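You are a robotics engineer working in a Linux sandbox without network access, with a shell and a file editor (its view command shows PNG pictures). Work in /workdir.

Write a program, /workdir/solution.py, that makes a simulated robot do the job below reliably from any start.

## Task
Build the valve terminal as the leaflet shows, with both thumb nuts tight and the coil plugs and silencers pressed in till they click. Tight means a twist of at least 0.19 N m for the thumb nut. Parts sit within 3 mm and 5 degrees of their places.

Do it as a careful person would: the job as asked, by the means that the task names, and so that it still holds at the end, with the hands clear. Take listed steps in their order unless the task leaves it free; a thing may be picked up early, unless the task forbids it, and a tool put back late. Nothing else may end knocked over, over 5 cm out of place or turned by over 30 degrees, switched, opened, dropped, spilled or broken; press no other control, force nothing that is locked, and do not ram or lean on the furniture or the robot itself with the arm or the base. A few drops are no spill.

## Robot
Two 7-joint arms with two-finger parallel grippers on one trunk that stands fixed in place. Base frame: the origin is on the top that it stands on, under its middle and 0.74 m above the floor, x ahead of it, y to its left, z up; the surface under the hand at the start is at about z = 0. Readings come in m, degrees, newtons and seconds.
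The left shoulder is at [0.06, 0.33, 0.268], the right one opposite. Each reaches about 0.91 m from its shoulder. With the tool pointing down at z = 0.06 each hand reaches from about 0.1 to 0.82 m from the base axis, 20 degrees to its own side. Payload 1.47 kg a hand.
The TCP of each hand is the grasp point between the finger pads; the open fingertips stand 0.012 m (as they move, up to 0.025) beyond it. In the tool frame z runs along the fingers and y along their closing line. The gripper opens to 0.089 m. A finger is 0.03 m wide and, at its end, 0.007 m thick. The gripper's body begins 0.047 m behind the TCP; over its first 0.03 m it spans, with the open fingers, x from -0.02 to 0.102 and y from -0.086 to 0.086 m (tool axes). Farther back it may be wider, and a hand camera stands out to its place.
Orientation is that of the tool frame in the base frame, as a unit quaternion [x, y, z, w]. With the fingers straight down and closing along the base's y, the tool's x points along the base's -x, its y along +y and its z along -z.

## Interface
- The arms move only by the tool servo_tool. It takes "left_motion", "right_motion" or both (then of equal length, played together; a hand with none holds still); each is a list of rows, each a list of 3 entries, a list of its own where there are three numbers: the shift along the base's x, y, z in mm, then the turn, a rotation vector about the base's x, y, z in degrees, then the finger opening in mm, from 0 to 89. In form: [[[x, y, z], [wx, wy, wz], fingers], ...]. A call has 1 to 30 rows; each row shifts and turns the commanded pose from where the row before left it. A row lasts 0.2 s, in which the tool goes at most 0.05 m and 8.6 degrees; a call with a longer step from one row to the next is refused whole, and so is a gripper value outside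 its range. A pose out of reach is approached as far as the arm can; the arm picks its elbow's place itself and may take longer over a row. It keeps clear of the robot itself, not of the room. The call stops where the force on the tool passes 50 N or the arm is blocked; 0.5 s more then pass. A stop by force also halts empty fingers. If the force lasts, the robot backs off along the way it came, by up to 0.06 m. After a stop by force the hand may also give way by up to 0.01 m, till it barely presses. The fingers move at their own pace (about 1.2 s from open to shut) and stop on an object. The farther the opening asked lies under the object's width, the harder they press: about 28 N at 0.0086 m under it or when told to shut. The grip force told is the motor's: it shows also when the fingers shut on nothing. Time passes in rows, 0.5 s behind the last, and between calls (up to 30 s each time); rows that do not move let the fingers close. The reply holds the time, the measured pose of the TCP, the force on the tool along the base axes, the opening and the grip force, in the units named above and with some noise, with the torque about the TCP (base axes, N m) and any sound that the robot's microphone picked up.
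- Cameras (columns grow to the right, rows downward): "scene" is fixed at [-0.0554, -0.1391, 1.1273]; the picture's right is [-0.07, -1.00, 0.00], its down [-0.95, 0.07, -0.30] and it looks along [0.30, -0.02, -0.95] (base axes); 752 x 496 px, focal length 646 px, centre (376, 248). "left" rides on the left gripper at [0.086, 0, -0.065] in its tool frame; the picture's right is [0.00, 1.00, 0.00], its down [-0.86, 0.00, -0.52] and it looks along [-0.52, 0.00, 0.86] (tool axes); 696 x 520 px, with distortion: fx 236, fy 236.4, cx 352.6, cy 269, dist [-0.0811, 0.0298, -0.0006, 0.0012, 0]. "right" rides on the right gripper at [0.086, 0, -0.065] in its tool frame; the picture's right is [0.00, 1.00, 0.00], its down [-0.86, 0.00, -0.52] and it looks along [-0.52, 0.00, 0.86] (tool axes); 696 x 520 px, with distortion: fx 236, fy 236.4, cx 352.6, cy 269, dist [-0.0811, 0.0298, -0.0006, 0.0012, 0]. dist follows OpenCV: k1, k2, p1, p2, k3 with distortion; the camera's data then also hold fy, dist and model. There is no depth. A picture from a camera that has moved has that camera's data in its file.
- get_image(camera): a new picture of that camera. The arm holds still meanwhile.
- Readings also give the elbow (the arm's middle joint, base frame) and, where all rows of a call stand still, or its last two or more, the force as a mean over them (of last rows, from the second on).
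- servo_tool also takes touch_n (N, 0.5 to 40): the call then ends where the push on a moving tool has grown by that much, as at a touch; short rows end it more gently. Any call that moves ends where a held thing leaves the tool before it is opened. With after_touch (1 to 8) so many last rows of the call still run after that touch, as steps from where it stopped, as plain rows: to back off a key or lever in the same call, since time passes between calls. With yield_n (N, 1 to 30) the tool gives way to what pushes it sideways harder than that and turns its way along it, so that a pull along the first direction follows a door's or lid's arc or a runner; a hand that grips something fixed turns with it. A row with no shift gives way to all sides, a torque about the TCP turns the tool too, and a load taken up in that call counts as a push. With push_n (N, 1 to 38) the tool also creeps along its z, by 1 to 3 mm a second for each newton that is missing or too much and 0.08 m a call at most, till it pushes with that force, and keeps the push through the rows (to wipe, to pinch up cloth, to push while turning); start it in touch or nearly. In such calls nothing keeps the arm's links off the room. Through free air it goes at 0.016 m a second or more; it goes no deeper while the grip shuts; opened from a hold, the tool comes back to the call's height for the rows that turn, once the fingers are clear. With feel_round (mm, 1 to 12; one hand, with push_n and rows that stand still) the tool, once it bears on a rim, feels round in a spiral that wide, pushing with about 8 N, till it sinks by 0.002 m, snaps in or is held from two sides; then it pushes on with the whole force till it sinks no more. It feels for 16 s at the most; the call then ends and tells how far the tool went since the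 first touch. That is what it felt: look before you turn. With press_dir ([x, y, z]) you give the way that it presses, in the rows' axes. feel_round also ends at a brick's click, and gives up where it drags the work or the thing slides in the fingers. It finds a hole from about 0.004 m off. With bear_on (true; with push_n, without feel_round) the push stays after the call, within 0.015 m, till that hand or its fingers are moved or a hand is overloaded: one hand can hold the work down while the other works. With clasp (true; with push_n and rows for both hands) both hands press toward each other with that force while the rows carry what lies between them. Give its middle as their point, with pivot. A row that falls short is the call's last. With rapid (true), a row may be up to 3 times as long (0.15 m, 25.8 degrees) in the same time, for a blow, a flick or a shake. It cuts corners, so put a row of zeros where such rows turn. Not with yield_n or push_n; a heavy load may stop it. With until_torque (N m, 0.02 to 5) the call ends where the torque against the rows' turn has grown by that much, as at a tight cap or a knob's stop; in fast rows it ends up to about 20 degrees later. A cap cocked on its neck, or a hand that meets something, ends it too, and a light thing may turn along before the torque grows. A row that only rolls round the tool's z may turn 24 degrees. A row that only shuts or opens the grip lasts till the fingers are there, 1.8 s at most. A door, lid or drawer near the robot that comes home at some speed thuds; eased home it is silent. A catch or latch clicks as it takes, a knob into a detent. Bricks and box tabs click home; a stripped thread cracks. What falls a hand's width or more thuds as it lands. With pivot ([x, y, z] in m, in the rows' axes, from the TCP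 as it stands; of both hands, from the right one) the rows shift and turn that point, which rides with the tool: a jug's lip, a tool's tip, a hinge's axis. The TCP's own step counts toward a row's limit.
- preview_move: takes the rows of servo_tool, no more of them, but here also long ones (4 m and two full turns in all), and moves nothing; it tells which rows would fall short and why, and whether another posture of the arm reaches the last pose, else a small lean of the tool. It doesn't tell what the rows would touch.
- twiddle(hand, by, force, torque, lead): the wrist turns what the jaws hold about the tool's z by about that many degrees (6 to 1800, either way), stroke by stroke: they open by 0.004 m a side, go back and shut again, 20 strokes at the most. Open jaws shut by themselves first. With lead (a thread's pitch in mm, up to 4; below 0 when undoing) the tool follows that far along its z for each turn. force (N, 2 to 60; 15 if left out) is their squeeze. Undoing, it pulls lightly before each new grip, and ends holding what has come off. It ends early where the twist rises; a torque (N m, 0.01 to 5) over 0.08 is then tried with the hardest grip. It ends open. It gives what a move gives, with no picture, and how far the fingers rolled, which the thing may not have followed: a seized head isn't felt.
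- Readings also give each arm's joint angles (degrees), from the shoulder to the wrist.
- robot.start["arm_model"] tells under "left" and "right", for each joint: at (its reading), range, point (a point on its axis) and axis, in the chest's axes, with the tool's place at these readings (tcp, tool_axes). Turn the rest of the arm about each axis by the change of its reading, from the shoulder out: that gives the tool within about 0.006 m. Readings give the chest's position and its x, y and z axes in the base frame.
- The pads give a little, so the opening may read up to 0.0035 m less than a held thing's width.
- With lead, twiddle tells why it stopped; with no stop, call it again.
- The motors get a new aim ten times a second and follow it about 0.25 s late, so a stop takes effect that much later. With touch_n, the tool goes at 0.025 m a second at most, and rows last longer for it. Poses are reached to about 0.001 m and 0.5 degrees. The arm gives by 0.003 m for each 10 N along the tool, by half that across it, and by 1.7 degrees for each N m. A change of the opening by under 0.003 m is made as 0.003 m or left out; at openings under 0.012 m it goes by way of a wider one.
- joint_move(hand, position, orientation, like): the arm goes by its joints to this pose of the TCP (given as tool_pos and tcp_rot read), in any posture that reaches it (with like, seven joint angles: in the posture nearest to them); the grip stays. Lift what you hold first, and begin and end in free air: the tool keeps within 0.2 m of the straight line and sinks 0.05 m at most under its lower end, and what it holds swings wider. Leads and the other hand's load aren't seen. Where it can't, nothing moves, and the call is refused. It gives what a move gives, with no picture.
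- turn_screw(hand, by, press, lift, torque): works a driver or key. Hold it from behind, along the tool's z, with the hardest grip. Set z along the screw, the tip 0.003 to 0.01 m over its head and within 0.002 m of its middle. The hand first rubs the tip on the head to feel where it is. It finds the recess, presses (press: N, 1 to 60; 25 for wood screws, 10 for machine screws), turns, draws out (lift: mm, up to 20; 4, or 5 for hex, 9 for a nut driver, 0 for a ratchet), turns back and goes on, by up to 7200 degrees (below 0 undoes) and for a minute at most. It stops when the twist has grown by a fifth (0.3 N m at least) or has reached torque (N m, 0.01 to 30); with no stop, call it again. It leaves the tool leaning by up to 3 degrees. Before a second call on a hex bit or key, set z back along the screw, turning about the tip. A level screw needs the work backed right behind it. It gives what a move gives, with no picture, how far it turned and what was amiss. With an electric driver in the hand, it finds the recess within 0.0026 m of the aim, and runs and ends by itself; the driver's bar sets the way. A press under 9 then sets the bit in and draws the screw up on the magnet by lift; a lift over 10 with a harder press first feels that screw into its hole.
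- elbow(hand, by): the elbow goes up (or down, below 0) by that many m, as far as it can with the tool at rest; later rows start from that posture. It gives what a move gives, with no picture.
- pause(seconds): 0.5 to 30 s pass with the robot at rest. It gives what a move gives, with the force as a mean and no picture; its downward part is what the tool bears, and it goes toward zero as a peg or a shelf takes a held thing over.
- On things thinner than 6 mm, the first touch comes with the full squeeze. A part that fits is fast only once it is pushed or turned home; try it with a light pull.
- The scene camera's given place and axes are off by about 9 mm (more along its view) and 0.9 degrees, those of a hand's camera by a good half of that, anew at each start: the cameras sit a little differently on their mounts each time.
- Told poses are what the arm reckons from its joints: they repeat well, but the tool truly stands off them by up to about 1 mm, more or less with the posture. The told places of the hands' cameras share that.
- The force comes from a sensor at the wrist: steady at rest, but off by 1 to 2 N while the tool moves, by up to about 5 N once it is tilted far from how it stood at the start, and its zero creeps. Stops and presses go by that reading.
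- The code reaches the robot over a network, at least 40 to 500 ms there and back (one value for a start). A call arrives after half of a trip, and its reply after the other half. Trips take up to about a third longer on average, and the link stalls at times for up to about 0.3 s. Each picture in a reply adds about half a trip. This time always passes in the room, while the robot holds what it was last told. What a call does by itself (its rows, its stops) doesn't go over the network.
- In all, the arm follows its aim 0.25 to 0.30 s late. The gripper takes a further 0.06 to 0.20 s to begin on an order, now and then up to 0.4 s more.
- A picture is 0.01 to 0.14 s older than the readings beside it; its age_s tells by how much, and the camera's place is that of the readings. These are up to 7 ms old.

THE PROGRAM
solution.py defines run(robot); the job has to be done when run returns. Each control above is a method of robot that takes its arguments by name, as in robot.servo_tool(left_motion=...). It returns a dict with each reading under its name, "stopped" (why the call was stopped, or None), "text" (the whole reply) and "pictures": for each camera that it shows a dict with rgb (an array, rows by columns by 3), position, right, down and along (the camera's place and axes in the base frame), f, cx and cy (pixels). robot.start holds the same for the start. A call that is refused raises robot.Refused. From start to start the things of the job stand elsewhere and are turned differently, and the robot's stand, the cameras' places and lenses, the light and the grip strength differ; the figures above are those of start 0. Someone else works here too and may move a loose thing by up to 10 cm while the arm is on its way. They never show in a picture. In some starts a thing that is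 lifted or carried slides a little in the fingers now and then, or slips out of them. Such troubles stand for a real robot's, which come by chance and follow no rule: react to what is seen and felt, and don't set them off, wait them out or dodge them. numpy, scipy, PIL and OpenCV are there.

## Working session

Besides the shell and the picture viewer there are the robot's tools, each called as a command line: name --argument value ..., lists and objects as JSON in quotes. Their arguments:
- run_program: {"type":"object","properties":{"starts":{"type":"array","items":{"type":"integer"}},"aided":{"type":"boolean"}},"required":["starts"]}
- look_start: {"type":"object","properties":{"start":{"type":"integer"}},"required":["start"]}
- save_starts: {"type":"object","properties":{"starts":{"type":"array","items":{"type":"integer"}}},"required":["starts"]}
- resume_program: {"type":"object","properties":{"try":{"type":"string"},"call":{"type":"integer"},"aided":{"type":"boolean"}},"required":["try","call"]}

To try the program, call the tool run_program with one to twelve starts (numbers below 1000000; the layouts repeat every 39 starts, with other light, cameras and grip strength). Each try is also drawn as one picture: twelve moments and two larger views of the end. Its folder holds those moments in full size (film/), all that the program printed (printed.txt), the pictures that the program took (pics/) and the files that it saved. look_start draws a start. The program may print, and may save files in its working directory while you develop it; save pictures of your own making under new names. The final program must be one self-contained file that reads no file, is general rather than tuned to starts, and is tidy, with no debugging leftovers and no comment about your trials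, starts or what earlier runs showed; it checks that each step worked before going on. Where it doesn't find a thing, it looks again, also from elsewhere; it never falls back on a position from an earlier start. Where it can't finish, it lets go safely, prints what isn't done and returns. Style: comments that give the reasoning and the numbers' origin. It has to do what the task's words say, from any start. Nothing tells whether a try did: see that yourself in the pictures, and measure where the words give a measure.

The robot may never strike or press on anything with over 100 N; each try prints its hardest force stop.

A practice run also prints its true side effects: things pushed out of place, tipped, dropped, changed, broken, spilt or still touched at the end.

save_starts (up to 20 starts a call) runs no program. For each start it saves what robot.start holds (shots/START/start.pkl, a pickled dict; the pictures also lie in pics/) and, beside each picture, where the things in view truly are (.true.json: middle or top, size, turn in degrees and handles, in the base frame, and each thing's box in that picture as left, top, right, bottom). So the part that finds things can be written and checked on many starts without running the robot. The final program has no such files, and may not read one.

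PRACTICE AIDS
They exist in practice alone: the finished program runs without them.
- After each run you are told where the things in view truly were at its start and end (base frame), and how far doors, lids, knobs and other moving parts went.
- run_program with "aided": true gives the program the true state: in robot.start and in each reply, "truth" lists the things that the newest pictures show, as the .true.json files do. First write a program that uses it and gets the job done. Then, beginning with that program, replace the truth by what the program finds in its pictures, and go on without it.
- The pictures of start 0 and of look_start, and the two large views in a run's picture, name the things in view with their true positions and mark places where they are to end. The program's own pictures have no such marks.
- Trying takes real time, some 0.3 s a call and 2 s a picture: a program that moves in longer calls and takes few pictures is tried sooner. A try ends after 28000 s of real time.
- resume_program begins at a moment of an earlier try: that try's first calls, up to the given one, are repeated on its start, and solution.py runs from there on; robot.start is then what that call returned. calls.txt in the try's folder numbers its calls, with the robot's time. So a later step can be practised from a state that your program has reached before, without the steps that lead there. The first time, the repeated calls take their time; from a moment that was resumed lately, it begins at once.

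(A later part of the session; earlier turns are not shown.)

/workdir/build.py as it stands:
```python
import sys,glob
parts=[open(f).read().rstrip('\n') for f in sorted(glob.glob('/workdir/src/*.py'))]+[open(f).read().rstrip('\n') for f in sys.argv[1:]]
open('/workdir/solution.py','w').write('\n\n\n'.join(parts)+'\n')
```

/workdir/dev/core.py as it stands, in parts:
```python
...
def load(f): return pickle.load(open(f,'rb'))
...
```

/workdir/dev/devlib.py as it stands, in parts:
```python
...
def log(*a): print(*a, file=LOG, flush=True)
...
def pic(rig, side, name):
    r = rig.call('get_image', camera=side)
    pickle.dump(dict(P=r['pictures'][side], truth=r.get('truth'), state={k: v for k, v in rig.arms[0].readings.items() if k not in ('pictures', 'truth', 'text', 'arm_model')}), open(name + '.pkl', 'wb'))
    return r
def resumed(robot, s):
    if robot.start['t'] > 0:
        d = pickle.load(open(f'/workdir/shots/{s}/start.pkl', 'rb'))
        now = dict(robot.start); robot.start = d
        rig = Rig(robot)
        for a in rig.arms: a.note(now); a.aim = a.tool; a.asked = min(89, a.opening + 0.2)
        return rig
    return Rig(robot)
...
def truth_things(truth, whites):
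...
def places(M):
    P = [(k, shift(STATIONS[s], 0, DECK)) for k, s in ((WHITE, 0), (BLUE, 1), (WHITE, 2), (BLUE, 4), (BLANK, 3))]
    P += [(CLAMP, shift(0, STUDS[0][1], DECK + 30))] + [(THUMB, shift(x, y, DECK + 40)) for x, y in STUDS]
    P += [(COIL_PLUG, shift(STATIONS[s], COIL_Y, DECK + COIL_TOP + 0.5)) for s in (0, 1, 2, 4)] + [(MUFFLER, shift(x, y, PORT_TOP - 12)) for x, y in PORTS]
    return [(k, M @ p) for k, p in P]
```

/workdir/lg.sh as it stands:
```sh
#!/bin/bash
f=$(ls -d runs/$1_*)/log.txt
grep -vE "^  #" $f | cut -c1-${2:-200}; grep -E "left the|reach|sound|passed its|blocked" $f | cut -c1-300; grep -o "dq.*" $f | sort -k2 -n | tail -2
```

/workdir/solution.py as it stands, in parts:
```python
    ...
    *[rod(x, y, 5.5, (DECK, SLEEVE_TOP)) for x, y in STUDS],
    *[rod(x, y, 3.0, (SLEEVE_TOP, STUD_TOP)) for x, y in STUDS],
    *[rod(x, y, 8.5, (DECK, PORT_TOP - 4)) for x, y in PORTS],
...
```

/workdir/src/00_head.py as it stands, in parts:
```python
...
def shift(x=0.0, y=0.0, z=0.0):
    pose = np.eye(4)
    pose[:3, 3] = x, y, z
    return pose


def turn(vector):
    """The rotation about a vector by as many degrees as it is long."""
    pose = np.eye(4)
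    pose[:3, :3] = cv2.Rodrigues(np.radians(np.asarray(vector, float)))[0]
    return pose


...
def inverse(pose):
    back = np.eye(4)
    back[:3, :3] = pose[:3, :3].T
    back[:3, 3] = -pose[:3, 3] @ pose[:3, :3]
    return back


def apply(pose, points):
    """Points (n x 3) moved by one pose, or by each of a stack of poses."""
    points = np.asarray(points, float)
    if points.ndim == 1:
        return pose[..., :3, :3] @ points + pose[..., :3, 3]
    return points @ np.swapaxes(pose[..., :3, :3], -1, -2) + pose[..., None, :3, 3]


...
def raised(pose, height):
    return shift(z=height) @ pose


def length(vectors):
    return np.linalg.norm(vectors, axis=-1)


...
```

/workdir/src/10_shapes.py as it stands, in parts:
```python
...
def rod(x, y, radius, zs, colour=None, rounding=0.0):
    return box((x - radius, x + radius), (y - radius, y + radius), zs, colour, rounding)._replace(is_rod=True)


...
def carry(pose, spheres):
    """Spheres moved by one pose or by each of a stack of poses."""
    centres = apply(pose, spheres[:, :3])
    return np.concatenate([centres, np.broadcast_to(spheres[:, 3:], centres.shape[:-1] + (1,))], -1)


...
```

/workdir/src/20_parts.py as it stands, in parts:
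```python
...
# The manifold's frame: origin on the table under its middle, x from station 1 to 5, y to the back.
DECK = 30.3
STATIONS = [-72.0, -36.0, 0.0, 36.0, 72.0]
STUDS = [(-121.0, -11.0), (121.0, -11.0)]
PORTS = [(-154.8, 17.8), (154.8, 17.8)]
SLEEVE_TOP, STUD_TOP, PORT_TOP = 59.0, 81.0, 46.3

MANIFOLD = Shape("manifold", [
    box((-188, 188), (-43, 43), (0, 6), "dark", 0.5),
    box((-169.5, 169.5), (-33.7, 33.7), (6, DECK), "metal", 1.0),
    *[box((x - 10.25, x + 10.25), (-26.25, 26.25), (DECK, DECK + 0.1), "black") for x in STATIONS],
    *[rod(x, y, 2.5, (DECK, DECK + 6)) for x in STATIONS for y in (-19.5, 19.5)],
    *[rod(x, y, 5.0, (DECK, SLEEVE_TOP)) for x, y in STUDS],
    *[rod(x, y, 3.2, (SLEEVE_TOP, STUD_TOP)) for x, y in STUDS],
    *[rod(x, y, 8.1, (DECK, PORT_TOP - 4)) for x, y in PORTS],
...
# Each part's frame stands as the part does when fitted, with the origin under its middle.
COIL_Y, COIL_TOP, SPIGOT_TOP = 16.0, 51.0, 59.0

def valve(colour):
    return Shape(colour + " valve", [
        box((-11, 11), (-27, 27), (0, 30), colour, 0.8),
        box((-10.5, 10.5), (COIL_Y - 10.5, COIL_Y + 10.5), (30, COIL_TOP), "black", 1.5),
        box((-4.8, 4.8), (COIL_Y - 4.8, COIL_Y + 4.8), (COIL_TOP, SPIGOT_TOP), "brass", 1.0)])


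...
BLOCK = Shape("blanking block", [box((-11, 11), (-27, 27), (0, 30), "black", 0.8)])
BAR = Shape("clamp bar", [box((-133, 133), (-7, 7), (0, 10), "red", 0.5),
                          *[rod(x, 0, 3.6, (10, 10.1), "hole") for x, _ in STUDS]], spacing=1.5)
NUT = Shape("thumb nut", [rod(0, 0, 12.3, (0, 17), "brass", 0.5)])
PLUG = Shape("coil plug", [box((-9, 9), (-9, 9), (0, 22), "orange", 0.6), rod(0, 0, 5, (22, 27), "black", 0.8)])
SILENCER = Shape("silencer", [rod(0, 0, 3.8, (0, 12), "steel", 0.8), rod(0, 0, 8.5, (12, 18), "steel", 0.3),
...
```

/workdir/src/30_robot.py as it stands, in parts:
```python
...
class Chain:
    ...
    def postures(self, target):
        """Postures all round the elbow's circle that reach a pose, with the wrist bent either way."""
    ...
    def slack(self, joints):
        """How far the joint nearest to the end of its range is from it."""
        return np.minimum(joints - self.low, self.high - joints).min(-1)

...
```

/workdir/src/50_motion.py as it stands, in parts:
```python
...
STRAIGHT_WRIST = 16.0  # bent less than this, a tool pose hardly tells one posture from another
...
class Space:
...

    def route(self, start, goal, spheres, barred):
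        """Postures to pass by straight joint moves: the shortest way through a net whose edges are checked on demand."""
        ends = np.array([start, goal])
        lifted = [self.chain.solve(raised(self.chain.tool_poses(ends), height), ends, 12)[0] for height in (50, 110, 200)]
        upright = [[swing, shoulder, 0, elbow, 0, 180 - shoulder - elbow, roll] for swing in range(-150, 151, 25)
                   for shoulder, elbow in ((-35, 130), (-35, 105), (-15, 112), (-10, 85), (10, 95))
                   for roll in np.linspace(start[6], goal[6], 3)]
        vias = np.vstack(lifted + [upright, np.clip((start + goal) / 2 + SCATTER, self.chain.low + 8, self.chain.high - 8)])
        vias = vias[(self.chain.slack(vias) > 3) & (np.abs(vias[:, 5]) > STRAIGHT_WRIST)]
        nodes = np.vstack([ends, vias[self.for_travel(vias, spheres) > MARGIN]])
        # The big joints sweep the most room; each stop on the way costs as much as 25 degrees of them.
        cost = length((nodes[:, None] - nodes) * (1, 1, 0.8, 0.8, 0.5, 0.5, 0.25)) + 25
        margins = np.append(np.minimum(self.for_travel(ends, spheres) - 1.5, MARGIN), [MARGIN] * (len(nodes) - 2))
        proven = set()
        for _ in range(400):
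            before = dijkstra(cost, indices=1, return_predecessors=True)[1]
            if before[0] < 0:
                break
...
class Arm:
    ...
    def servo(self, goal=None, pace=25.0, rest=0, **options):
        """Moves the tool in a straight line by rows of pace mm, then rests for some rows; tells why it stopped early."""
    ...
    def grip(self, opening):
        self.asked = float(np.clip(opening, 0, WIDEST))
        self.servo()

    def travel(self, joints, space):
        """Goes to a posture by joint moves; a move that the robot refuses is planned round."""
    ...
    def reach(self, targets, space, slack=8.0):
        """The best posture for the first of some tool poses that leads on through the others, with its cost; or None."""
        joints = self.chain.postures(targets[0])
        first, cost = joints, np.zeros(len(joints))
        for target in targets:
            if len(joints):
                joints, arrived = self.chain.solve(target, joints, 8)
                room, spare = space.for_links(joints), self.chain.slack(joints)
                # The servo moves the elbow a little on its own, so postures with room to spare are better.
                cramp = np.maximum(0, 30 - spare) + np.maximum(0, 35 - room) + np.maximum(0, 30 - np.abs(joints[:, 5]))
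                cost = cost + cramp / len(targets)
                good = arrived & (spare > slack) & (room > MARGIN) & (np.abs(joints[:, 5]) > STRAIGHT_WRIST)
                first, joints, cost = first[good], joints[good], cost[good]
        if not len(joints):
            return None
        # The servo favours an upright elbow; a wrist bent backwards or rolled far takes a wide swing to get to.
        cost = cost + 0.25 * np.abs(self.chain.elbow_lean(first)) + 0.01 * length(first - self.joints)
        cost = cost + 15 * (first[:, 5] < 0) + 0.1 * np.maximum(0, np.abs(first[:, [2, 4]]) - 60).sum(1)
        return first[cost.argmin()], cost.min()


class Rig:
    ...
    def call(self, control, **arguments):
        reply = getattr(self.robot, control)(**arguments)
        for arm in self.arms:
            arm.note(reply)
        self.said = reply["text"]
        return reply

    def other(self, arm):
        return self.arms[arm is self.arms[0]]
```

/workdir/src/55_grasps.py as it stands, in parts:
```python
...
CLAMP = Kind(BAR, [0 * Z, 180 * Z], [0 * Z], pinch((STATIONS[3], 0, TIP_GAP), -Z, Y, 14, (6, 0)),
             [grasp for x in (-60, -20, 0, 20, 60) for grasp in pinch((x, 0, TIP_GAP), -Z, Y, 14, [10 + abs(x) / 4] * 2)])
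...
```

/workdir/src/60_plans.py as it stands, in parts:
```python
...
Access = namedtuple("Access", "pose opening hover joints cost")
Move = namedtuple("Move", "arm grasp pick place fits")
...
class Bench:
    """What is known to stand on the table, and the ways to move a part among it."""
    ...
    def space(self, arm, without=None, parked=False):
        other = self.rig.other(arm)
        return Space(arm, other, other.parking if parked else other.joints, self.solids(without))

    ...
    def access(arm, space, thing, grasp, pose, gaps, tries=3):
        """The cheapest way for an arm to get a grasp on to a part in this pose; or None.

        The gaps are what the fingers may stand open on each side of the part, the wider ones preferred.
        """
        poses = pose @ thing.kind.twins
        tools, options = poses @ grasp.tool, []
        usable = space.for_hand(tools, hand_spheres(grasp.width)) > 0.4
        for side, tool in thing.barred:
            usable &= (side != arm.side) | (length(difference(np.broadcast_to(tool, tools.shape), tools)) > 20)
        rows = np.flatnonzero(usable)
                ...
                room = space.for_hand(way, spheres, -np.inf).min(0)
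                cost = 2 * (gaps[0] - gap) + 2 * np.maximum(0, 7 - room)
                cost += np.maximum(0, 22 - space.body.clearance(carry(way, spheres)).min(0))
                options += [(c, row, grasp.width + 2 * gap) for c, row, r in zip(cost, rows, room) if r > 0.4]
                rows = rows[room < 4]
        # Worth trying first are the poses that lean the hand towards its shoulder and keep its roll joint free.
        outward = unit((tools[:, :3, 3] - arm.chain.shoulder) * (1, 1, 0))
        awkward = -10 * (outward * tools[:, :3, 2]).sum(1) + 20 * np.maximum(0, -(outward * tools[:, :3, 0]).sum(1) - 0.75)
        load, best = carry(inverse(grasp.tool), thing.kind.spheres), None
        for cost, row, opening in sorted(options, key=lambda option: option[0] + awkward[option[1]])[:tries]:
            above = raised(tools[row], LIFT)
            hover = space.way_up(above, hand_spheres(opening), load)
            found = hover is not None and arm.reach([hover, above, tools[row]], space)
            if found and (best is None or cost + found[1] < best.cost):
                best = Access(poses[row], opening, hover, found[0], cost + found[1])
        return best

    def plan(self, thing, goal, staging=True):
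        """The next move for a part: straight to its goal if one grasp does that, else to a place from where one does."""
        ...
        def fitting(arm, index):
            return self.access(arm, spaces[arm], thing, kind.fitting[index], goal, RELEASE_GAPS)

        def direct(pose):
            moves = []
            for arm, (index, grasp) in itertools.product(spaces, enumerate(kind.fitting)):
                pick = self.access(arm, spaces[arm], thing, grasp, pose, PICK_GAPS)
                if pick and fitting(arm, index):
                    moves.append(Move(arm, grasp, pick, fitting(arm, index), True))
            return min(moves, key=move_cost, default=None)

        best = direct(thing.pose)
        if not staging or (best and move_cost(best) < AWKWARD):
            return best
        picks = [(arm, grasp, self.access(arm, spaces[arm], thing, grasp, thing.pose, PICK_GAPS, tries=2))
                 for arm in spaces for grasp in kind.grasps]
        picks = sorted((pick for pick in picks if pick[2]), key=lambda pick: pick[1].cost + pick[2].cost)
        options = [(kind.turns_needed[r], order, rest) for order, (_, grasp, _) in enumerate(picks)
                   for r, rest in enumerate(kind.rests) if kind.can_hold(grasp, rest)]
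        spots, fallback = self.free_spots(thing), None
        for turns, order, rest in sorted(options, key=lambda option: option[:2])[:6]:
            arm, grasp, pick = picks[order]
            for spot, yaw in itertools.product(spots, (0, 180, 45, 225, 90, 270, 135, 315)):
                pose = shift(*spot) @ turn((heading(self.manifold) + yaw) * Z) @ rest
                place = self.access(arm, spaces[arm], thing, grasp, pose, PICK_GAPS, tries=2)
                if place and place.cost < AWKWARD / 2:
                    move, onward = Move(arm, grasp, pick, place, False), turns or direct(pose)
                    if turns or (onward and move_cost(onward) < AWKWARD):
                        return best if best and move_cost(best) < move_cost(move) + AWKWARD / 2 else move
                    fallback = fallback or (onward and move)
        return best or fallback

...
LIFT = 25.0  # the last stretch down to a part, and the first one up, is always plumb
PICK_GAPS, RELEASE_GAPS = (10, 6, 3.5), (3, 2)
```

View /workdir/v/out.png

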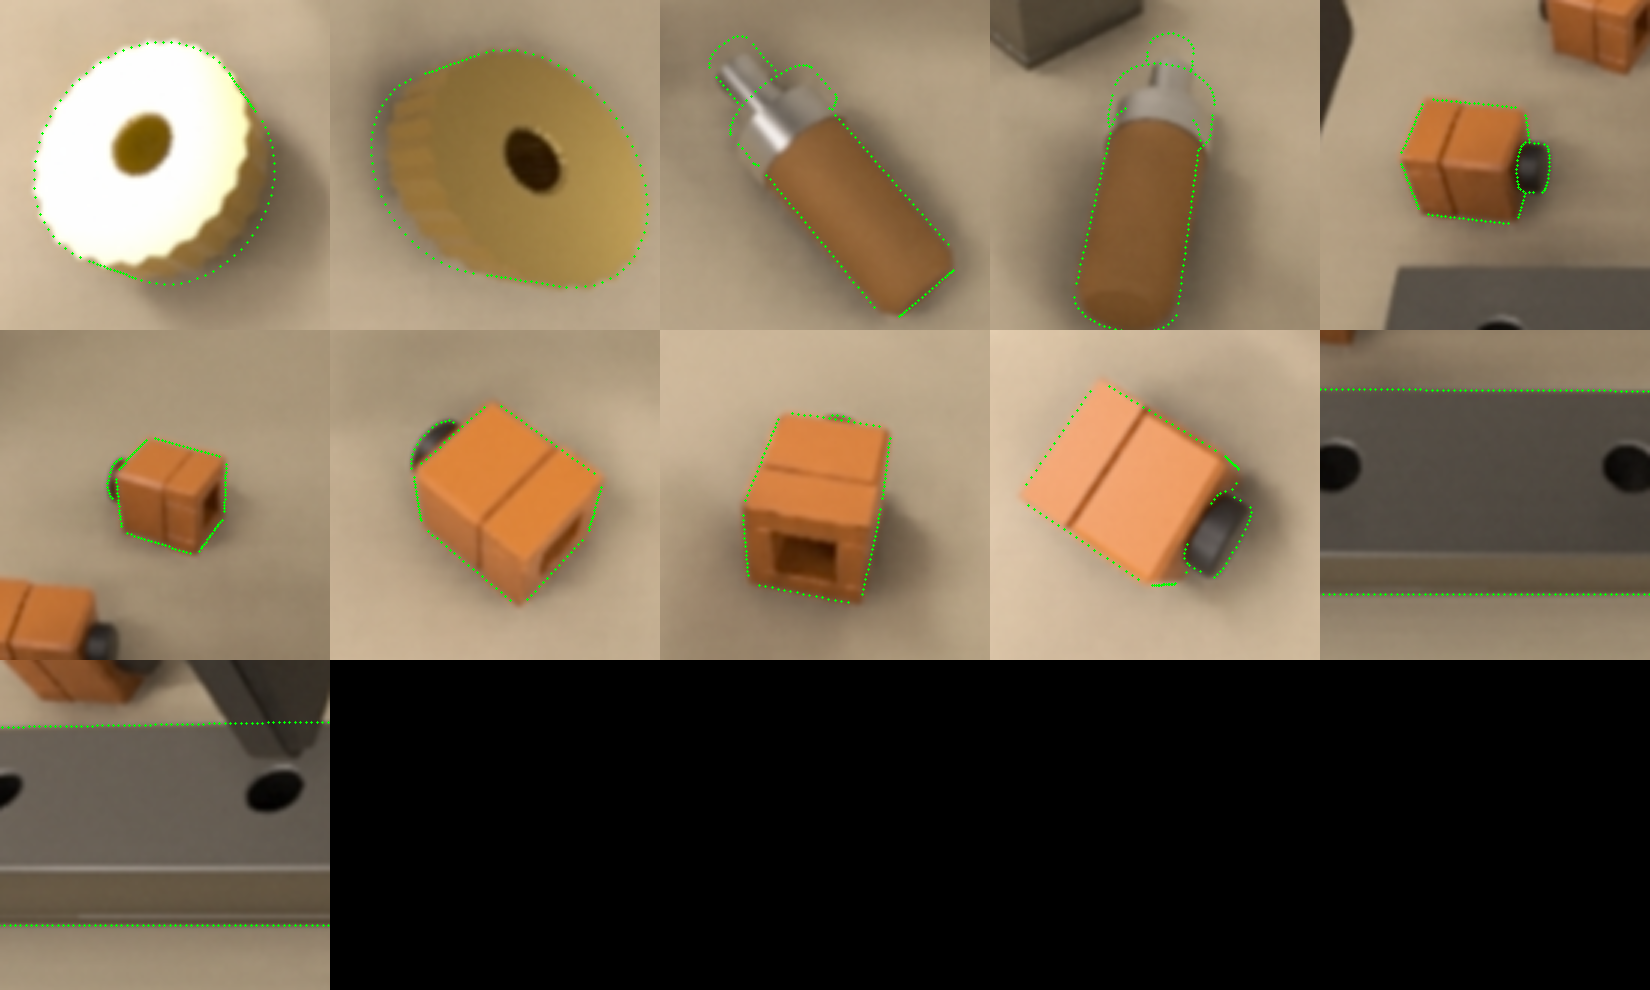

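```bash
cd /workdir; python - <<'EOF'
p='src/20_parts.py'; s=open(p).read()
s=s.replace("DECK = 30.3","DECK = 30.2").replace("[(-121.0, -11.0), (121.0, -11.0)]","[(-121.8, -11.9), (121.8, -11.9)]").replace("[(-154.8, 17.8), (154.8, 17.8)]","[(-155.0, 18.0), (155.0, 18.0)]")
s=s.replace("59.0, 81.0, 46.3","59.0, 81.0, 46.4").replace("(-188, 188), (-43, 43)","(-188, 188), (-44, 44)").replace("(-169.5, 169.5), (-33.7, 33.7)","(-169.8, 169.8), (-33.8, 33.8)")
s=s.replace("x - 10.25, x + 10.25), (-26.25, 26.25)","x - 10.3, x + 10.3), (-26.3, 26.3)").replace("rod(x, y, 3.2, (SLEEVE_TOP","rod(x, y, 3.0, (SLEEVE_TOP").replace("8.1,","8.0,")
s=s.replace("16.0, 51.0, 59.0","16.0, 52.0, 59.2").replace("(-11, 11), (-27, 27), (0, 30)","(-10.9, 10.9), (-26.8, 26.8), (0, 30)").replace("(-10.5, 10.5), (COIL_Y - 10.5, COIL_Y + 10.5)","(-10.7, 10.7), (COIL_Y - 10.7, COIL_Y + 10.7)").replace("4.8","4.3")
s=s.replace("(-133, 133), (-7, 7), (0, 10)","(-132.8, 132.8), (-6.9, 6.9), (0, 10)").replace("(-9, 9), (-9, 9), (0, 22)","(-8.85, 8.85), (-8.85, 8.85), (0, 21.9)").replace("rod(0, 0, 5, (22, 27)","rod(0, 0, 5.2, (21.9, 27)")
open(p,'w').write(s)
p='src/50_motion.py'; s=open(p).read()
s=s.replace('''        """The best posture for the first of some tool poses that leads on through the others, with its cost; or None."""''','''        """For each way to bend the wrist, the best posture (with its cost) from which the tool passes through the targets."""''')
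s=s.replace('''        if not len(joints):
            return None
        # The servo''','''        if not len(joints):
            return {}
        # The servo''')
s=s.replace('''        return first[cost.argmin()], cost.min()
''','''        return {np.sign(first[k, 5]): (first[k], cost[k]) for k in np.argsort(-cost)}
''')
s=s.replace('''    def route(self, start, goal, spheres, barred):''','''    def route(self, start, goal, spheres, barred):''')
s=s.replace('''        vias = vias[(self.chain.slack(vias) > 3) & (np.abs(vias[:, 5]) > STRAIGHT_WRIST)]
''','''        bend = np.max(np.outer(np.sign(ends[:, 5]), vias[:, 5]), 0)  # the wrist flips only if the ends differ in it
        vias = vias[(self.chain.slack(vias) > 3) & (bend > STRAIGHT_WRIST)]
''')
open(p,'w').write(s)
p='src/60_plans.py'; s=open(p).read()
s=s.replace('''        """The cheapest way for an arm to get a grasp on to a part in this pose; or None.
''','''        """The cheapest way for an arm to get a grasp on to a part in this pose, for each way to bend the wrist.
''')
s=s.replace("load, best = carry(inverse(grasp.tool), thing.kind.spheres), None","load, best = carry(inverse(grasp.tool), thing.kind.spheres), {}")
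s=s.replace('''            found = hover is not None and arm.reach([hover, above, tools[row]], space)
            if found and (best is None or cost + found[1] < best.cost):
                best = Access(poses[row], opening, hover, found[0], cost + found[1])
''','''            postures = {} if hover is None else arm.reach([hover, above, tools[row]], space)
            for bend, (joints, cramp) in postures.items():
                if bend not in best or cost + cramp < best[bend].cost:
                    best[bend] = Access(poses[row], opening, hover, joints, cost + cramp)
''')
s=s.replace('''                pick = self.access(arm, spaces[arm], thing, grasp, pose, PICK_GAPS)
                if pick and fitting(arm, index):
                    moves.append(Move(arm, grasp, pick, fitting(arm, index), True))
''','''                for bend, pick in self.access(arm, spaces[arm], thing, grasp, pose, PICK_GAPS).items():
                    if bend in fitting(arm, index):  # the robot does not flip its wrist with a load
                        moves.append(Move(arm, grasp, pick, fitting(arm, index)[bend], True))
''')
s=s.replace('''        picks = [(arm, grasp, self.access(arm, spaces[arm], thing, grasp, thing.pose, PICK_GAPS, tries=2))
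                 for arm in spaces for grasp in kind.grasps]
        picks = sorted((pick for pick in picks if pick[2]), key=lambda pick: pick[1].cost + pick[2].cost)
''','''        picks = sorted(((arm, grasp, pick) for arm in spaces for grasp in kind.grasps
                        for pick in self.access(arm, spaces[arm], thing, grasp, thing.pose, PICK_GAPS, tries=2).values()),
                       key=lambda pick: pick[1].cost + pick[2].cost)
''')
s=s.replace("place = self.access(arm, spaces[arm], thing, grasp, pose, PICK_GAPS, tries=2)\n","place = self.access(arm, spaces[arm], thing, grasp, pose, PICK_GAPS, tries=2).get(np.sign(pick.joints[5]))\n")
open(p,'w').write(s)
EOF
cat dev/t6.py; python dev/t6.py
```

```text
from core import *
exec(open('dev/devlib.py').read().replace("open('log.txt', 'w')","sys.stdout"))
class R: start=load('shots/1/start.pkl')
rig=Rig(R); b=Bench(rig); b.manifold=M=shift(300,70.5,0)@turn([0,0,-90])
b.things,b.fixtures=truth_things(json.load(open('shots/1/pics/000_scene.true.json'))['things'],[(395,200),(256,416)])
for k in (WHITE,BLANK,CLAMP,THUMB,COIL_PLUG,MUFFLER): print(k.name,k.turns_needed)
for k,g in places(M):
    t=[t for t in b.things if t.kind is k and not t.fitted][0]
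    for i in range(3):
            t0=time.time(); m=b.plan(t,g)
            print(k.name,t.middle.round(),m and (m.fits,m.arm.side,round(m.grasp.cost),m.pick.opening,m.pick.hover[:3,2].round(1),round(m.pick.cost),m.pick.joints.round(),m.place.opening,round(m.place.cost),m.place.joints.round()),round(time.time()-t0,2))
            if not m or m.fits: break
            t.pose=m.place.pose
    t.fitted=True; t.pose=g
white valve [0 1 1 1 1 2]
blanking block [0 1]
clamp bar [0]
thumb nut [0 1]
coil plug [0 0 1]
silencer [0 1]
white valve [395. 200.  30.] (True, 'right', 0, 42, array([ 0.,  0., -1.]), 1, array([  59.,   36.,   -0.,   85.,    0.,   59., -108.]), 28, 1, array([  64.,   18.,   -0.,  113.,    0.,   49., -116.])) 0.48
blue valve [178. 279.  30.] (False, 'left', 20, np.float64(41.8), array([-0.5,  0.2, -0.9]), 29, array([  77.,  -40.,  -60.,  158.,  -27.,   80., -153.]), np.float64(41.8), 13, array([ 38.,  -6.,   1., 149., -46.,  44., 120.])) 3.19
blue valve [400. 170.  30.] (True, 'left', 0, 42, array([ 0.,  0., -1.]), 2, array([  27.,   -8.,   -0.,  146.,    0.,   42., -108.]), 28, 17, array([  44.,  -20.,   -0.,  156.,   -0.,   44., -136.])) 0.54
white valve [256. 416.  30.] (True, 'left', 0, 42, array([ 0.,  0., -1.]), 36, array([ 32., -75., -56., 169., -55.,  81., -30.]), 28, 12, array([  49.,  -14.,   -0.,  151.,   -0.,   43., -131.])) 0.3
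blue valve [273. 329.  30.] (True, 'right', 0, 42, array([ 0.,  0., -1.]), 17, array([  49.,   64.,   50.,   49.,  -44.,   81., -123.]), 28, 1, array([  55.,   -3.,   -0.,  141.,   -0.,   42., -125.])) 0.31
blanking block [308. 513.  15.] (True, 'left', 0, 42, array([ 0.,  0., -1.]), 12, array([-34., -21.,  -0., 158.,   0.,  43., -75.]), 28, 11, array([  52.,   -9.,   -0.,  146.,    0.,   43., -128.])) 0.4
clamp bar [207. -31.   5.] (True, 'left', 0, 34, array([ 0.,  0., -1.]), 2, array([ 26.,   3.,  44., 137.,  -3.,  41., -26.]), 20, 12, array([ 52.,  -9.,   0., 146.,   0.,  43., -38.])) 0.68
thumb nut [ 238. -292.    8.] (True, 'left', 0, 44.6, array([ 0.,  0., -1.]), 25, array([ 40.,  57.,  52.,  70., -44.,  72.,  68.]), 30.6, 16, array([ 31., -33.,   0., 165.,   0.,  48., -59.])) 0.53
thumb nut [111. 130.   8.] (True, 'right', 0, 44.6, array([ 0.,  0., -1.]), 3, array([ 84.,   9.,   0., 128.,  -0.,  43., 105.]), 30.6, 1, array([ 51., -12.,   0., 148.,   0.,  43., -39.])) 0.43
coil plug [ 444. -185.    9.] (True, 'right', 0, 30, array([ 0.1,  0.8, -0.6]), 23, array([ -70.,   13.,   66.,  145.,   64.,   49., -141.]), 24, 4, array([ 76.,  14.,  -2., 121., -49.,  46., -71.])) 0.35
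coil plug [ 497. -207.    9.] (False, 'right', 12, np.float64(37.7), array([ 0.,  0., -1.]), 3, array([ 15.,   7.,   0., 131.,  -0.,  42., 130.]), np.float64(37.7), 4, array([ 71.,   4., -39., 137.,   3.,  41., -16.])) 1.01
coil plug [ 420. -110.    9.] (True, 'left', 0, 38, array([ 0.6,  0.6, -0.6]), 4, array([ 68.,  46.,   3.,  81., -50.,  87., 135.]), 24, 4, array([ 54.,   8.,   2., 124., -19.,  79., -25.])) 0.5
coil plug [ 289. -236.    9.] (True, 'left', 0, 38, array([-0.5, -0.6, -0.6]), 2, array([  51.,   34.,    1.,  104.,   70.,   59., -129.]), 24, 4, array([ 58.,  13.,   0., 117., -18.,  81., -24.])) 0.48
coil plug [ 131. -168.    9.] (False, 'left', 12, np.float64(37.7), array([-0., -0., -1.]), 12, array([ 77.,  16.,  -0., 118.,   0.,  45.,   4.]), np.float64(37.7), 4, array([ 76.,  -3.,   0., 143.,   0.,  40., 121.])) 1.57
coil plug [160. -50.   9.] (True, 'left', 3, 38, array([-0.5, -0.5, -0.7]), 3, array([  12.,   -4.,   42.,  150.,   69.,   51., -136.]), 24, 8, array([ 65.,  32.,  -0.,  91., -18.,  98., -21.])) 0.3
silencer [377.  78.   9.] (False, 'right', 12, np.float64(27.0), array([-0., -0., -1.]), 17, array([ 52.,  21.,   0., 110.,  -0.,  52.,  -3.]), np.float64(35.0), 3, array([ 47.,  14.,  -0., 122.,   3.,  42., 134.])) 2.7
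silencer [400.  50.   9.] (True, 'right', 0, 35, array([-0. ,  0.8, -0.5]), 14, array([  73.,   15.,  -42.,  139.,  103.,   56., -143.]), 21, 9, array([ 59.,  25.,  -4., 109.,  53.,  43.,  77.])) 1.64
silencer [ 374. -308.    9.] (False, 'left', 12, np.float64(35.0), array([ 0.,  0., -1.]), 1, array([ 66.,  66.,   0.,  35.,  -3.,  80., -76.]), np.float64(35.0), 1, array([  52.,   24.,    0.,  107.,   -3.,   47., -126.])) 3.41
silencer [ 420. -110.    9.] (True, 'left', 3, 35, array([ 0.7,  0. , -0.7]), 16, array([ 70.,  20.,  -6., 122., -75.,  41., 126.]), 21, 2, array([ 69.,  52.,  -2.,  62., -15., 108., -22.])) 0.55
```

```bash
cd /workdir; cat > dev/mech2.py <<'EOF'
M = shift(300.0, 70.5, 0) @ turn([0, 0, -89.85])
def park(b, arm):
    if np.abs(arm.joints - arm.parking).max() > 12: arm.travel(arm.parking, b.space(arm))
def pickup(b, t, m, name):
    rig = b.rig; a = m.arm
    park(b, rig.other(a)); a.grip(m.pick.opening); a.travel(m.pick.joints, b.space(a)); r = pic(rig, a.side, name + '_hover')
    T = m.pick.pose @ m.grasp.tool
    a.servo(raised(T, LIFT)); a.servo(T, pace=5, touch_n=8, rest=1); pic(rig, a.side, name + '_low'); a.grip(0); pic(rig, a.side, name + '_shut')
    a.servo(raised(T, LIFT), pace=15); a.servo(m.pick.hover, pace=15); a.servo(rest=2); pic(rig, a.side, name + '_held')
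    a.load = carry(inverse(m.grasp.tool), t.kind.spheres)
    return a.opening > m.grasp.width - 4
def truth_near(r, c, d=25): return [(u['name'], u['centre'], u['yaw'], u['tilt'], u['foot_top_z']) for u in r['truth'] if length(1000 * np.array(u['centre']) - c) < d]
def release(b, t, m, name):
    a = m.arm; a.grip(m.place.opening); a.load = np.zeros((0, 4)); a.servo(raised(a.aim, LIFT)); a.servo(raised(m.place.hover, 5)); r = pic(b.rig, a.side, name + '_after')
    t.pose = m.place.pose
    log('TRUTH', t.middle, truth_near(r, t.middle))
def setup(robot):
    rig = resumed(robot, 1); b = Bench(rig); b.manifold = M
    truth = {}
    for f in ('scene', 'left', 'right'):
        for u in __import__('json').load(open(f'/workdir/shots/1/pics/000_{f}.true.json'))['things']: truth[tuple(u['centre'])] = u
    for u in truth.values():
        if u['centre'][0] == 0.377: u['yaw'] = -15
    b.things, b.fixtures = truth_things(list(truth.values()), [(395, 200), (256, 416)])
    return rig, b
def bring(b, k, g, name, which=0):
    rig = b.rig; t = [t for t in b.things if t.kind is k and not t.fitted][which]
    for i in range(5):
        m = b.plan(t, g); a = m.arm; nm = f'{name}_{i}'; log('PART', k.name, a.side, m.fits)
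        ok = pickup(b, t, m, nm)
        if ok:
            try: a.travel(m.place.joints, b.space(a, t))
            except Setback: ok = False
        if not ok:
            a.load = np.zeros((0, 4)); a.grip(89); a.servo(raised(a.aim, 40)); r = pic(rig, a.side, nm + '_lost'); r2 = rig.call('get_image', camera='scene')
            now = truth_things([u for u in r['truth'] + r2['truth'] if u['name'][-5:] == k.name[-5:]], [])[0]
            now = [u for u in now if all(length((u.middle - o.middle)[:2]) > 8 for o in b.things if o is not t)]
            log('LOST', [u.middle for u in now], truth_near(r2, t.middle, 150)); t.pose = now[0].pose; continue
        T = m.place.pose @ m.grasp.tool; pic(rig, a.side, nm + '_over')
        if m.fits: return t, m, T, nm
        a.servo(raised(T, 8), rest=1); a.servo(raised(T, -3), pace=2, touch_n=3); release(b, t, m, nm)
def run(robot):
    rig, b = setup(robot)
    for n, (k, g) in enumerate(places(M)[:6]):
        t, m, T, name = bring(b, k, g, f'p{n}'); a = m.arm
        a.servo(raised(T, 26 if k is CLAMP else 12), rest=1); pic(rig, a.side, name + '_near')
        a.servo(raised(T, -4), pace=2, touch_n=6); a.servo(rest=2)
        log('OFF final', (a.tool - T)[:3, 3], a.force, a.torque)
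        if a.tool[2, 3] - T[2, 3] > 1.5:
            pic(rig, a.side, name + '_stuck')
            a.servo(rest=3, push_n=10, feel_round=4); log('felt', (a.tool - T)[:3, 3])
        pic(rig, a.side, name + '_seated'); release(b, t, m, name); t.fitted = True
EOF
sed -i "s/shift(STATIONS\[s\], COIL_Y, DECK + COIL_TOP + 0.5)/shift(STATIONS[s], COIL_Y, DECK + COIL_TOP + 0.2)/" dev/devlib.py
python build.py dev/devlib.py dev/mech2.py
```

```text
(no output)
```

run_program --starts '[1]' --aided true

```text
start 1: the program ran to its end; ended at 273 s after 219 calls; force stops 0; side effects: none; picture: runs/017_start1/film.png
truly, at the start (base frame, m): solenoid valve middle [0.395, 0.2, 0.03], turned -103.0 degrees; solenoid valve middle [0.178, 0.279, 0.03], turned 70.0 degrees; solenoid valve middle [0.256, 0.416, 0.03], turned 37.0 degrees; solenoid valve middle [0.273, 0.329, 0.03], turned -62.0 degrees; blanking block middle [0.308, 0.513, 0.015], turned 49.0 degrees; clamp bar middle [0.207, -0.031, 0.005], turned 81.0 degrees; thumb nut middle [0.238, -0.292, 0.009], turned 82.0 degrees; thumb nut middle [0.111, 0.13, 0.009], turned 84.0 degrees; silencer middle [0.377, 0.078, 0.008], turned 55.0 degrees; silencer middle [0.374, -0.308, 0.008], turned -142.0 degrees; coil plug middle [0.444, -0.185, 0.009], turned -97.0 degrees; coil plug middle [0.497, -0.207, 0.009], turned 65.0 degrees; coil plug middle [0.289, -0.236, 0.009], turned 48.0 degrees; coil plug middle [0.131, -0.168, 0.009], turned -73.0 degrees; leaflet middle [0.561, 0.102, 0.133], turned -84.0 degrees; silencer holder middle [0.395, -0.22, 0.009], turned -90.0 degrees
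truly, at the end (base frame, m): solenoid valve middle [0.3, 0.142, 0.06], turned -90.0 degrees; solenoid valve middle [0.3, 0.106, 0.06], turned -90.0 degrees; solenoid valve middle [0.3, 0.07, 0.06], turned -90.0 degrees; solenoid valve middle [0.3, -0.002, 0.06], turned -90.0 degrees; blanking block middle [0.3, 0.034, 0.045], turned -90.0 degrees; clamp bar middle [0.288, 0.071, 0.065], turned 90.0 degrees; thumb nut middle [0.238, -0.292, 0.009], turned 82.0 degrees; thumb nut middle [0.111, 0.13, 0.009], turned 84.0 degrees; silencer middle [0.377, 0.078, 0.008], turned 55.0 degrees; silencer middle [0.374, -0.308, 0.008], turned -142.0 degrees; coil plug middle [0.444, -0.185, 0.009], turned -97.0 degrees; coil plug middle [0.497, -0.207, 0.009], turned 65.0 degrees; coil plug middle [0.289, -0.236, 0.009], turned 48.0 degrees; coil plug middle [0.131, -0.168, 0.009], turned -73.0 degrees; leaflet middle [0.561, 0.102, 0.133], turned -84.0 degrees; silencer holder middle [0.395, -0.22, 0.009], turned -90.0 degrees
```

```bash
cd /workdir; ./lg.sh 017
```

```text
PART white valve right True
OFF final [ 0.19 -0.17  0.44] [-0.3 -0.2  0.2] [ 0.   -0.06  0.  ]
TRUTH [299.81 142.5   59.8 ] [('solenoid valve', [0.3, 0.142, 0.06], -90.0, 0, [0.03, 0.089])]
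PART blue valve left False
TRUTH [399.79 150.76  29.6 ] [('solenoid valve', [0.4, 0.15, 0.03], 0.0, 0, [0.0, 0.059])]
PART blue valve right True
OFF final [-0.21  0.23  6.64] [ 0.8 -0.1 -0.1] [ 0.06 -0.08  0.02]
felt [ 0.49 -1.37  0.04]
TRUTH [299.91 106.5   59.8 ] [('solenoid valve', [0.3, 0.106, 0.06], -89.0, 0, [0.03, 0.089])]
PART white valve left True
OFF final [ 0.6  -0.17  0.44] [-0.2  0.2  0.5] [-0.02  0.    0.01]
TRUTH [300.   70.5  59.8] [('solenoid valve', [0.3, 0.07, 0.06], -90.0, 0, [0.03, 0.089])]
PART blue valve right True
OFF final [ 0.11 -0.27  0.44] [-0.1 -0.4  0.5] [ 0.02 -0.04  0.  ]
TRUTH [300.19  -1.5   59.8 ] [('solenoid valve', [0.3, -0.002, 0.06], -90.0, 0, [0.03, 0.089])]
PART blanking block left True
OFF final [ 0.41 -0.37  5.84] [0.  0.3 0.4] [0.02 0.04 0.  ]
felt [-0.49  0.73 -0.06]
TRUTH [300.09  34.5   45.2 ] [('blanking block', [0.3, 0.034, 0.045], -90.0, 0, [0.03, 0.06])]
PART clamp bar left True
OFF final [ 0.21 -0.07 -0.56] [ 0.1 -1.8 -0.2] [ 0.03  0.02 -0.01]
TRUTH [288.1   70.47  65.25] [('solenoid valve', [0.3, 0.07, 0.06], -90.0, 0, [0.03, 0.089]), ('clamp bar', [0.288, 0.071, 0.065], 90.0, 0, [0.06, 0.07])]
dq 12.4
dq 12.8
```

```bash
cd /workdir; grep -E "feel_round|dq 1[0-9]" runs/017_start1/log.txt | cut -c1-420; cat > dev/mech3.py <<'EOF'
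def fitted(b, upto):
    for k, g in places(M)[:upto]:
        t = [t for t in b.things if t.kind is k and not t.fitted][0]; t.pose = g; t.fitted = True
def run(robot):
    rig, b = setup(robot); fitted(b, 6)
    for n, (k, g) in list(enumerate(places(M)))[6:8]:
        t, m, T, name = bring(b, k, g, f'p{n}'); a = m.arm
        a.servo(raised(T, 20), rest=1); pic(rig, a.side, name + '_near')
        a.servo(raised(T, -4), pace=2, touch_n=4); a.servo(rest=2)
        log('OFF final', (a.tool - T)[:3, 3], a.force, a.torque); r = pic(rig, a.side, name + '_on'); log(truth_near(r, apply(g, 8 * Z)))
        for i in range(4):
            r = rig.call('twiddle', hand=a.side, by=720, force=15, torque=0.25, lead=1.0); a.aim = a.tool
            log('twiddle', (a.tool - T)[:3, 3], r['text'][:600].replace('\n', ' | ')); r = pic(rig, a.side, name + f'_tw{i}'); log(truth_near(r, apply(g, 8 * Z)))
        release(b, t, m, name); t.fitted = True
EOF
python build.py dev/devlib.py dev/mech2.py dev/mech3.py
```

```text
  #90 125s servo r {'push_n': 10, 'feel_round': 4} [289.4 105.1  71.4] F [0.3 0.  1.2] T [-0.01 -0.01  0.  ] w 21.9 q [  59   16    4  125   -2   37 -117] stopped in row 3 (right hand): it sank and bears again, or is held from two sides; the commanded pose is now the measured one ['the right tool went since the first touch: [0.0001, -0.002, -0.0059]', 'stopped in row 3 (right hand): it sank and bears again, or is hel
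  #96 130s joint r  [457.8 -91.2 244.2] F [-0.3 -0.1  0.3] T [ 0.02 -0.05 -0.01] w 28.5 q [ 41  -2 -10 116  -1  65 -88]    dq 12.4
  #151 198s joint r  [289.7  -1.5 116.9] F [-0.3  0.1 -0.6] T [-0.02 -0.03  0.  ] w 21.9 q [  45   -3   10  141    1   43 -126]    dq 10.3
  #189 244s servo l {'push_n': 10, 'feel_round': 4} [288.6  35.2  71.3] F [ 0.3 -0.2  0.7] T [ 0.03  0.02 -0.01] w 21.9 q [  51   -2    2  148    0   33 -128] stopped in row 3 (left hand): it sank and bears again, or is held from two sides; the commanded pose is now the measured one ['the left tool went since the first touch: [-0.0011, 0.001, -0.0058]', 'stopped in row 3 (left hand): it sank and bears again, or is he
  #196 251s joint l  [255.9 -14.7 110.3] F [ 0.4 -0.2  0.1] T [0.03 0.05 0.01] w 33.9 q [ 51  -3  10 141  -3  42 -76]    dq 12.8
```

resume_program --try "017_start1" --call 219 --aided true

```text
start 1: the program ran to its end; ended at 683 s after 75 calls; force stops 0; side effects: none; picture: runs/018_start1/film.png
truly, at the start (base frame, m): solenoid valve middle [0.395, 0.2, 0.03], turned -103.0 degrees; solenoid valve middle [0.178, 0.279, 0.03], turned 70.0 degrees; solenoid valve middle [0.256, 0.416, 0.03], turned 37.0 degrees; solenoid valve middle [0.273, 0.329, 0.03], turned -62.0 degrees; blanking block middle [0.308, 0.513, 0.015], turned 49.0 degrees; clamp bar middle [0.207, -0.031, 0.005], turned 81.0 degrees; thumb nut middle [0.238, -0.292, 0.009], turned 82.0 degrees; thumb nut middle [0.111, 0.13, 0.009], turned 84.0 degrees; silencer middle [0.377, 0.078, 0.008], turned 55.0 degrees; silencer middle [0.374, -0.308, 0.008], turned -142.0 degrees; coil plug middle [0.444, -0.185, 0.009], turned -97.0 degrees; coil plug middle [0.497, -0.207, 0.009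], turned 65.0 degrees; coil plug middle [0.289, -0.236, 0.009], turned 48.0 degrees; coil plug middle [0.131, -0.168, 0.009], turned -73.0 degrees; leaflet middle [0.561, 0.102, 0.133], turned -84.0 degrees; silencer holder middle [0.395, -0.22, 0.009], turned -90.0 degrees
truly, at the end (base frame, m): solenoid valve middle [0.3, 0.142, 0.06], turned -90.0 degrees; solenoid valve middle [0.3, 0.106, 0.06], turned -90.0 degrees; solenoid valve middle [0.3, 0.07, 0.06], turned -90.0 degrees; solenoid valve middle [0.3, -0.002, 0.06], turned -90.0 degrees; blanking block middle [0.3, 0.034, 0.045], turned -90.0 degrees; clamp bar middle [0.288, 0.071, 0.066], turned 90.0 degrees; thumb nut middle [0.288, 0.192, 0.078], turned -56.0 degrees; thumb nut middle [0.288, -0.052, 0.081], turned 67.0 degrees; silencer middle [0.377, 0.078, 0.008], turned 55.0 degrees; coil plug middle [0.444, -0.185, 0.009], turned -97.0 degrees; coil plug middle [0.497, -0.207, 0.009], turned 65.0 degrees; coil plug middle [0.289, -0.236, 0.009], turned 48.0 degrees; coil plug middle [0.131, -0.168, 0.009], turned -73.0 degrees; silencer holder middle [0.395, -0.22, 0.009], turned -90.0 degrees; leaflet middle [0.561, 0.102, 0.133], turned -84.0 degrees
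```

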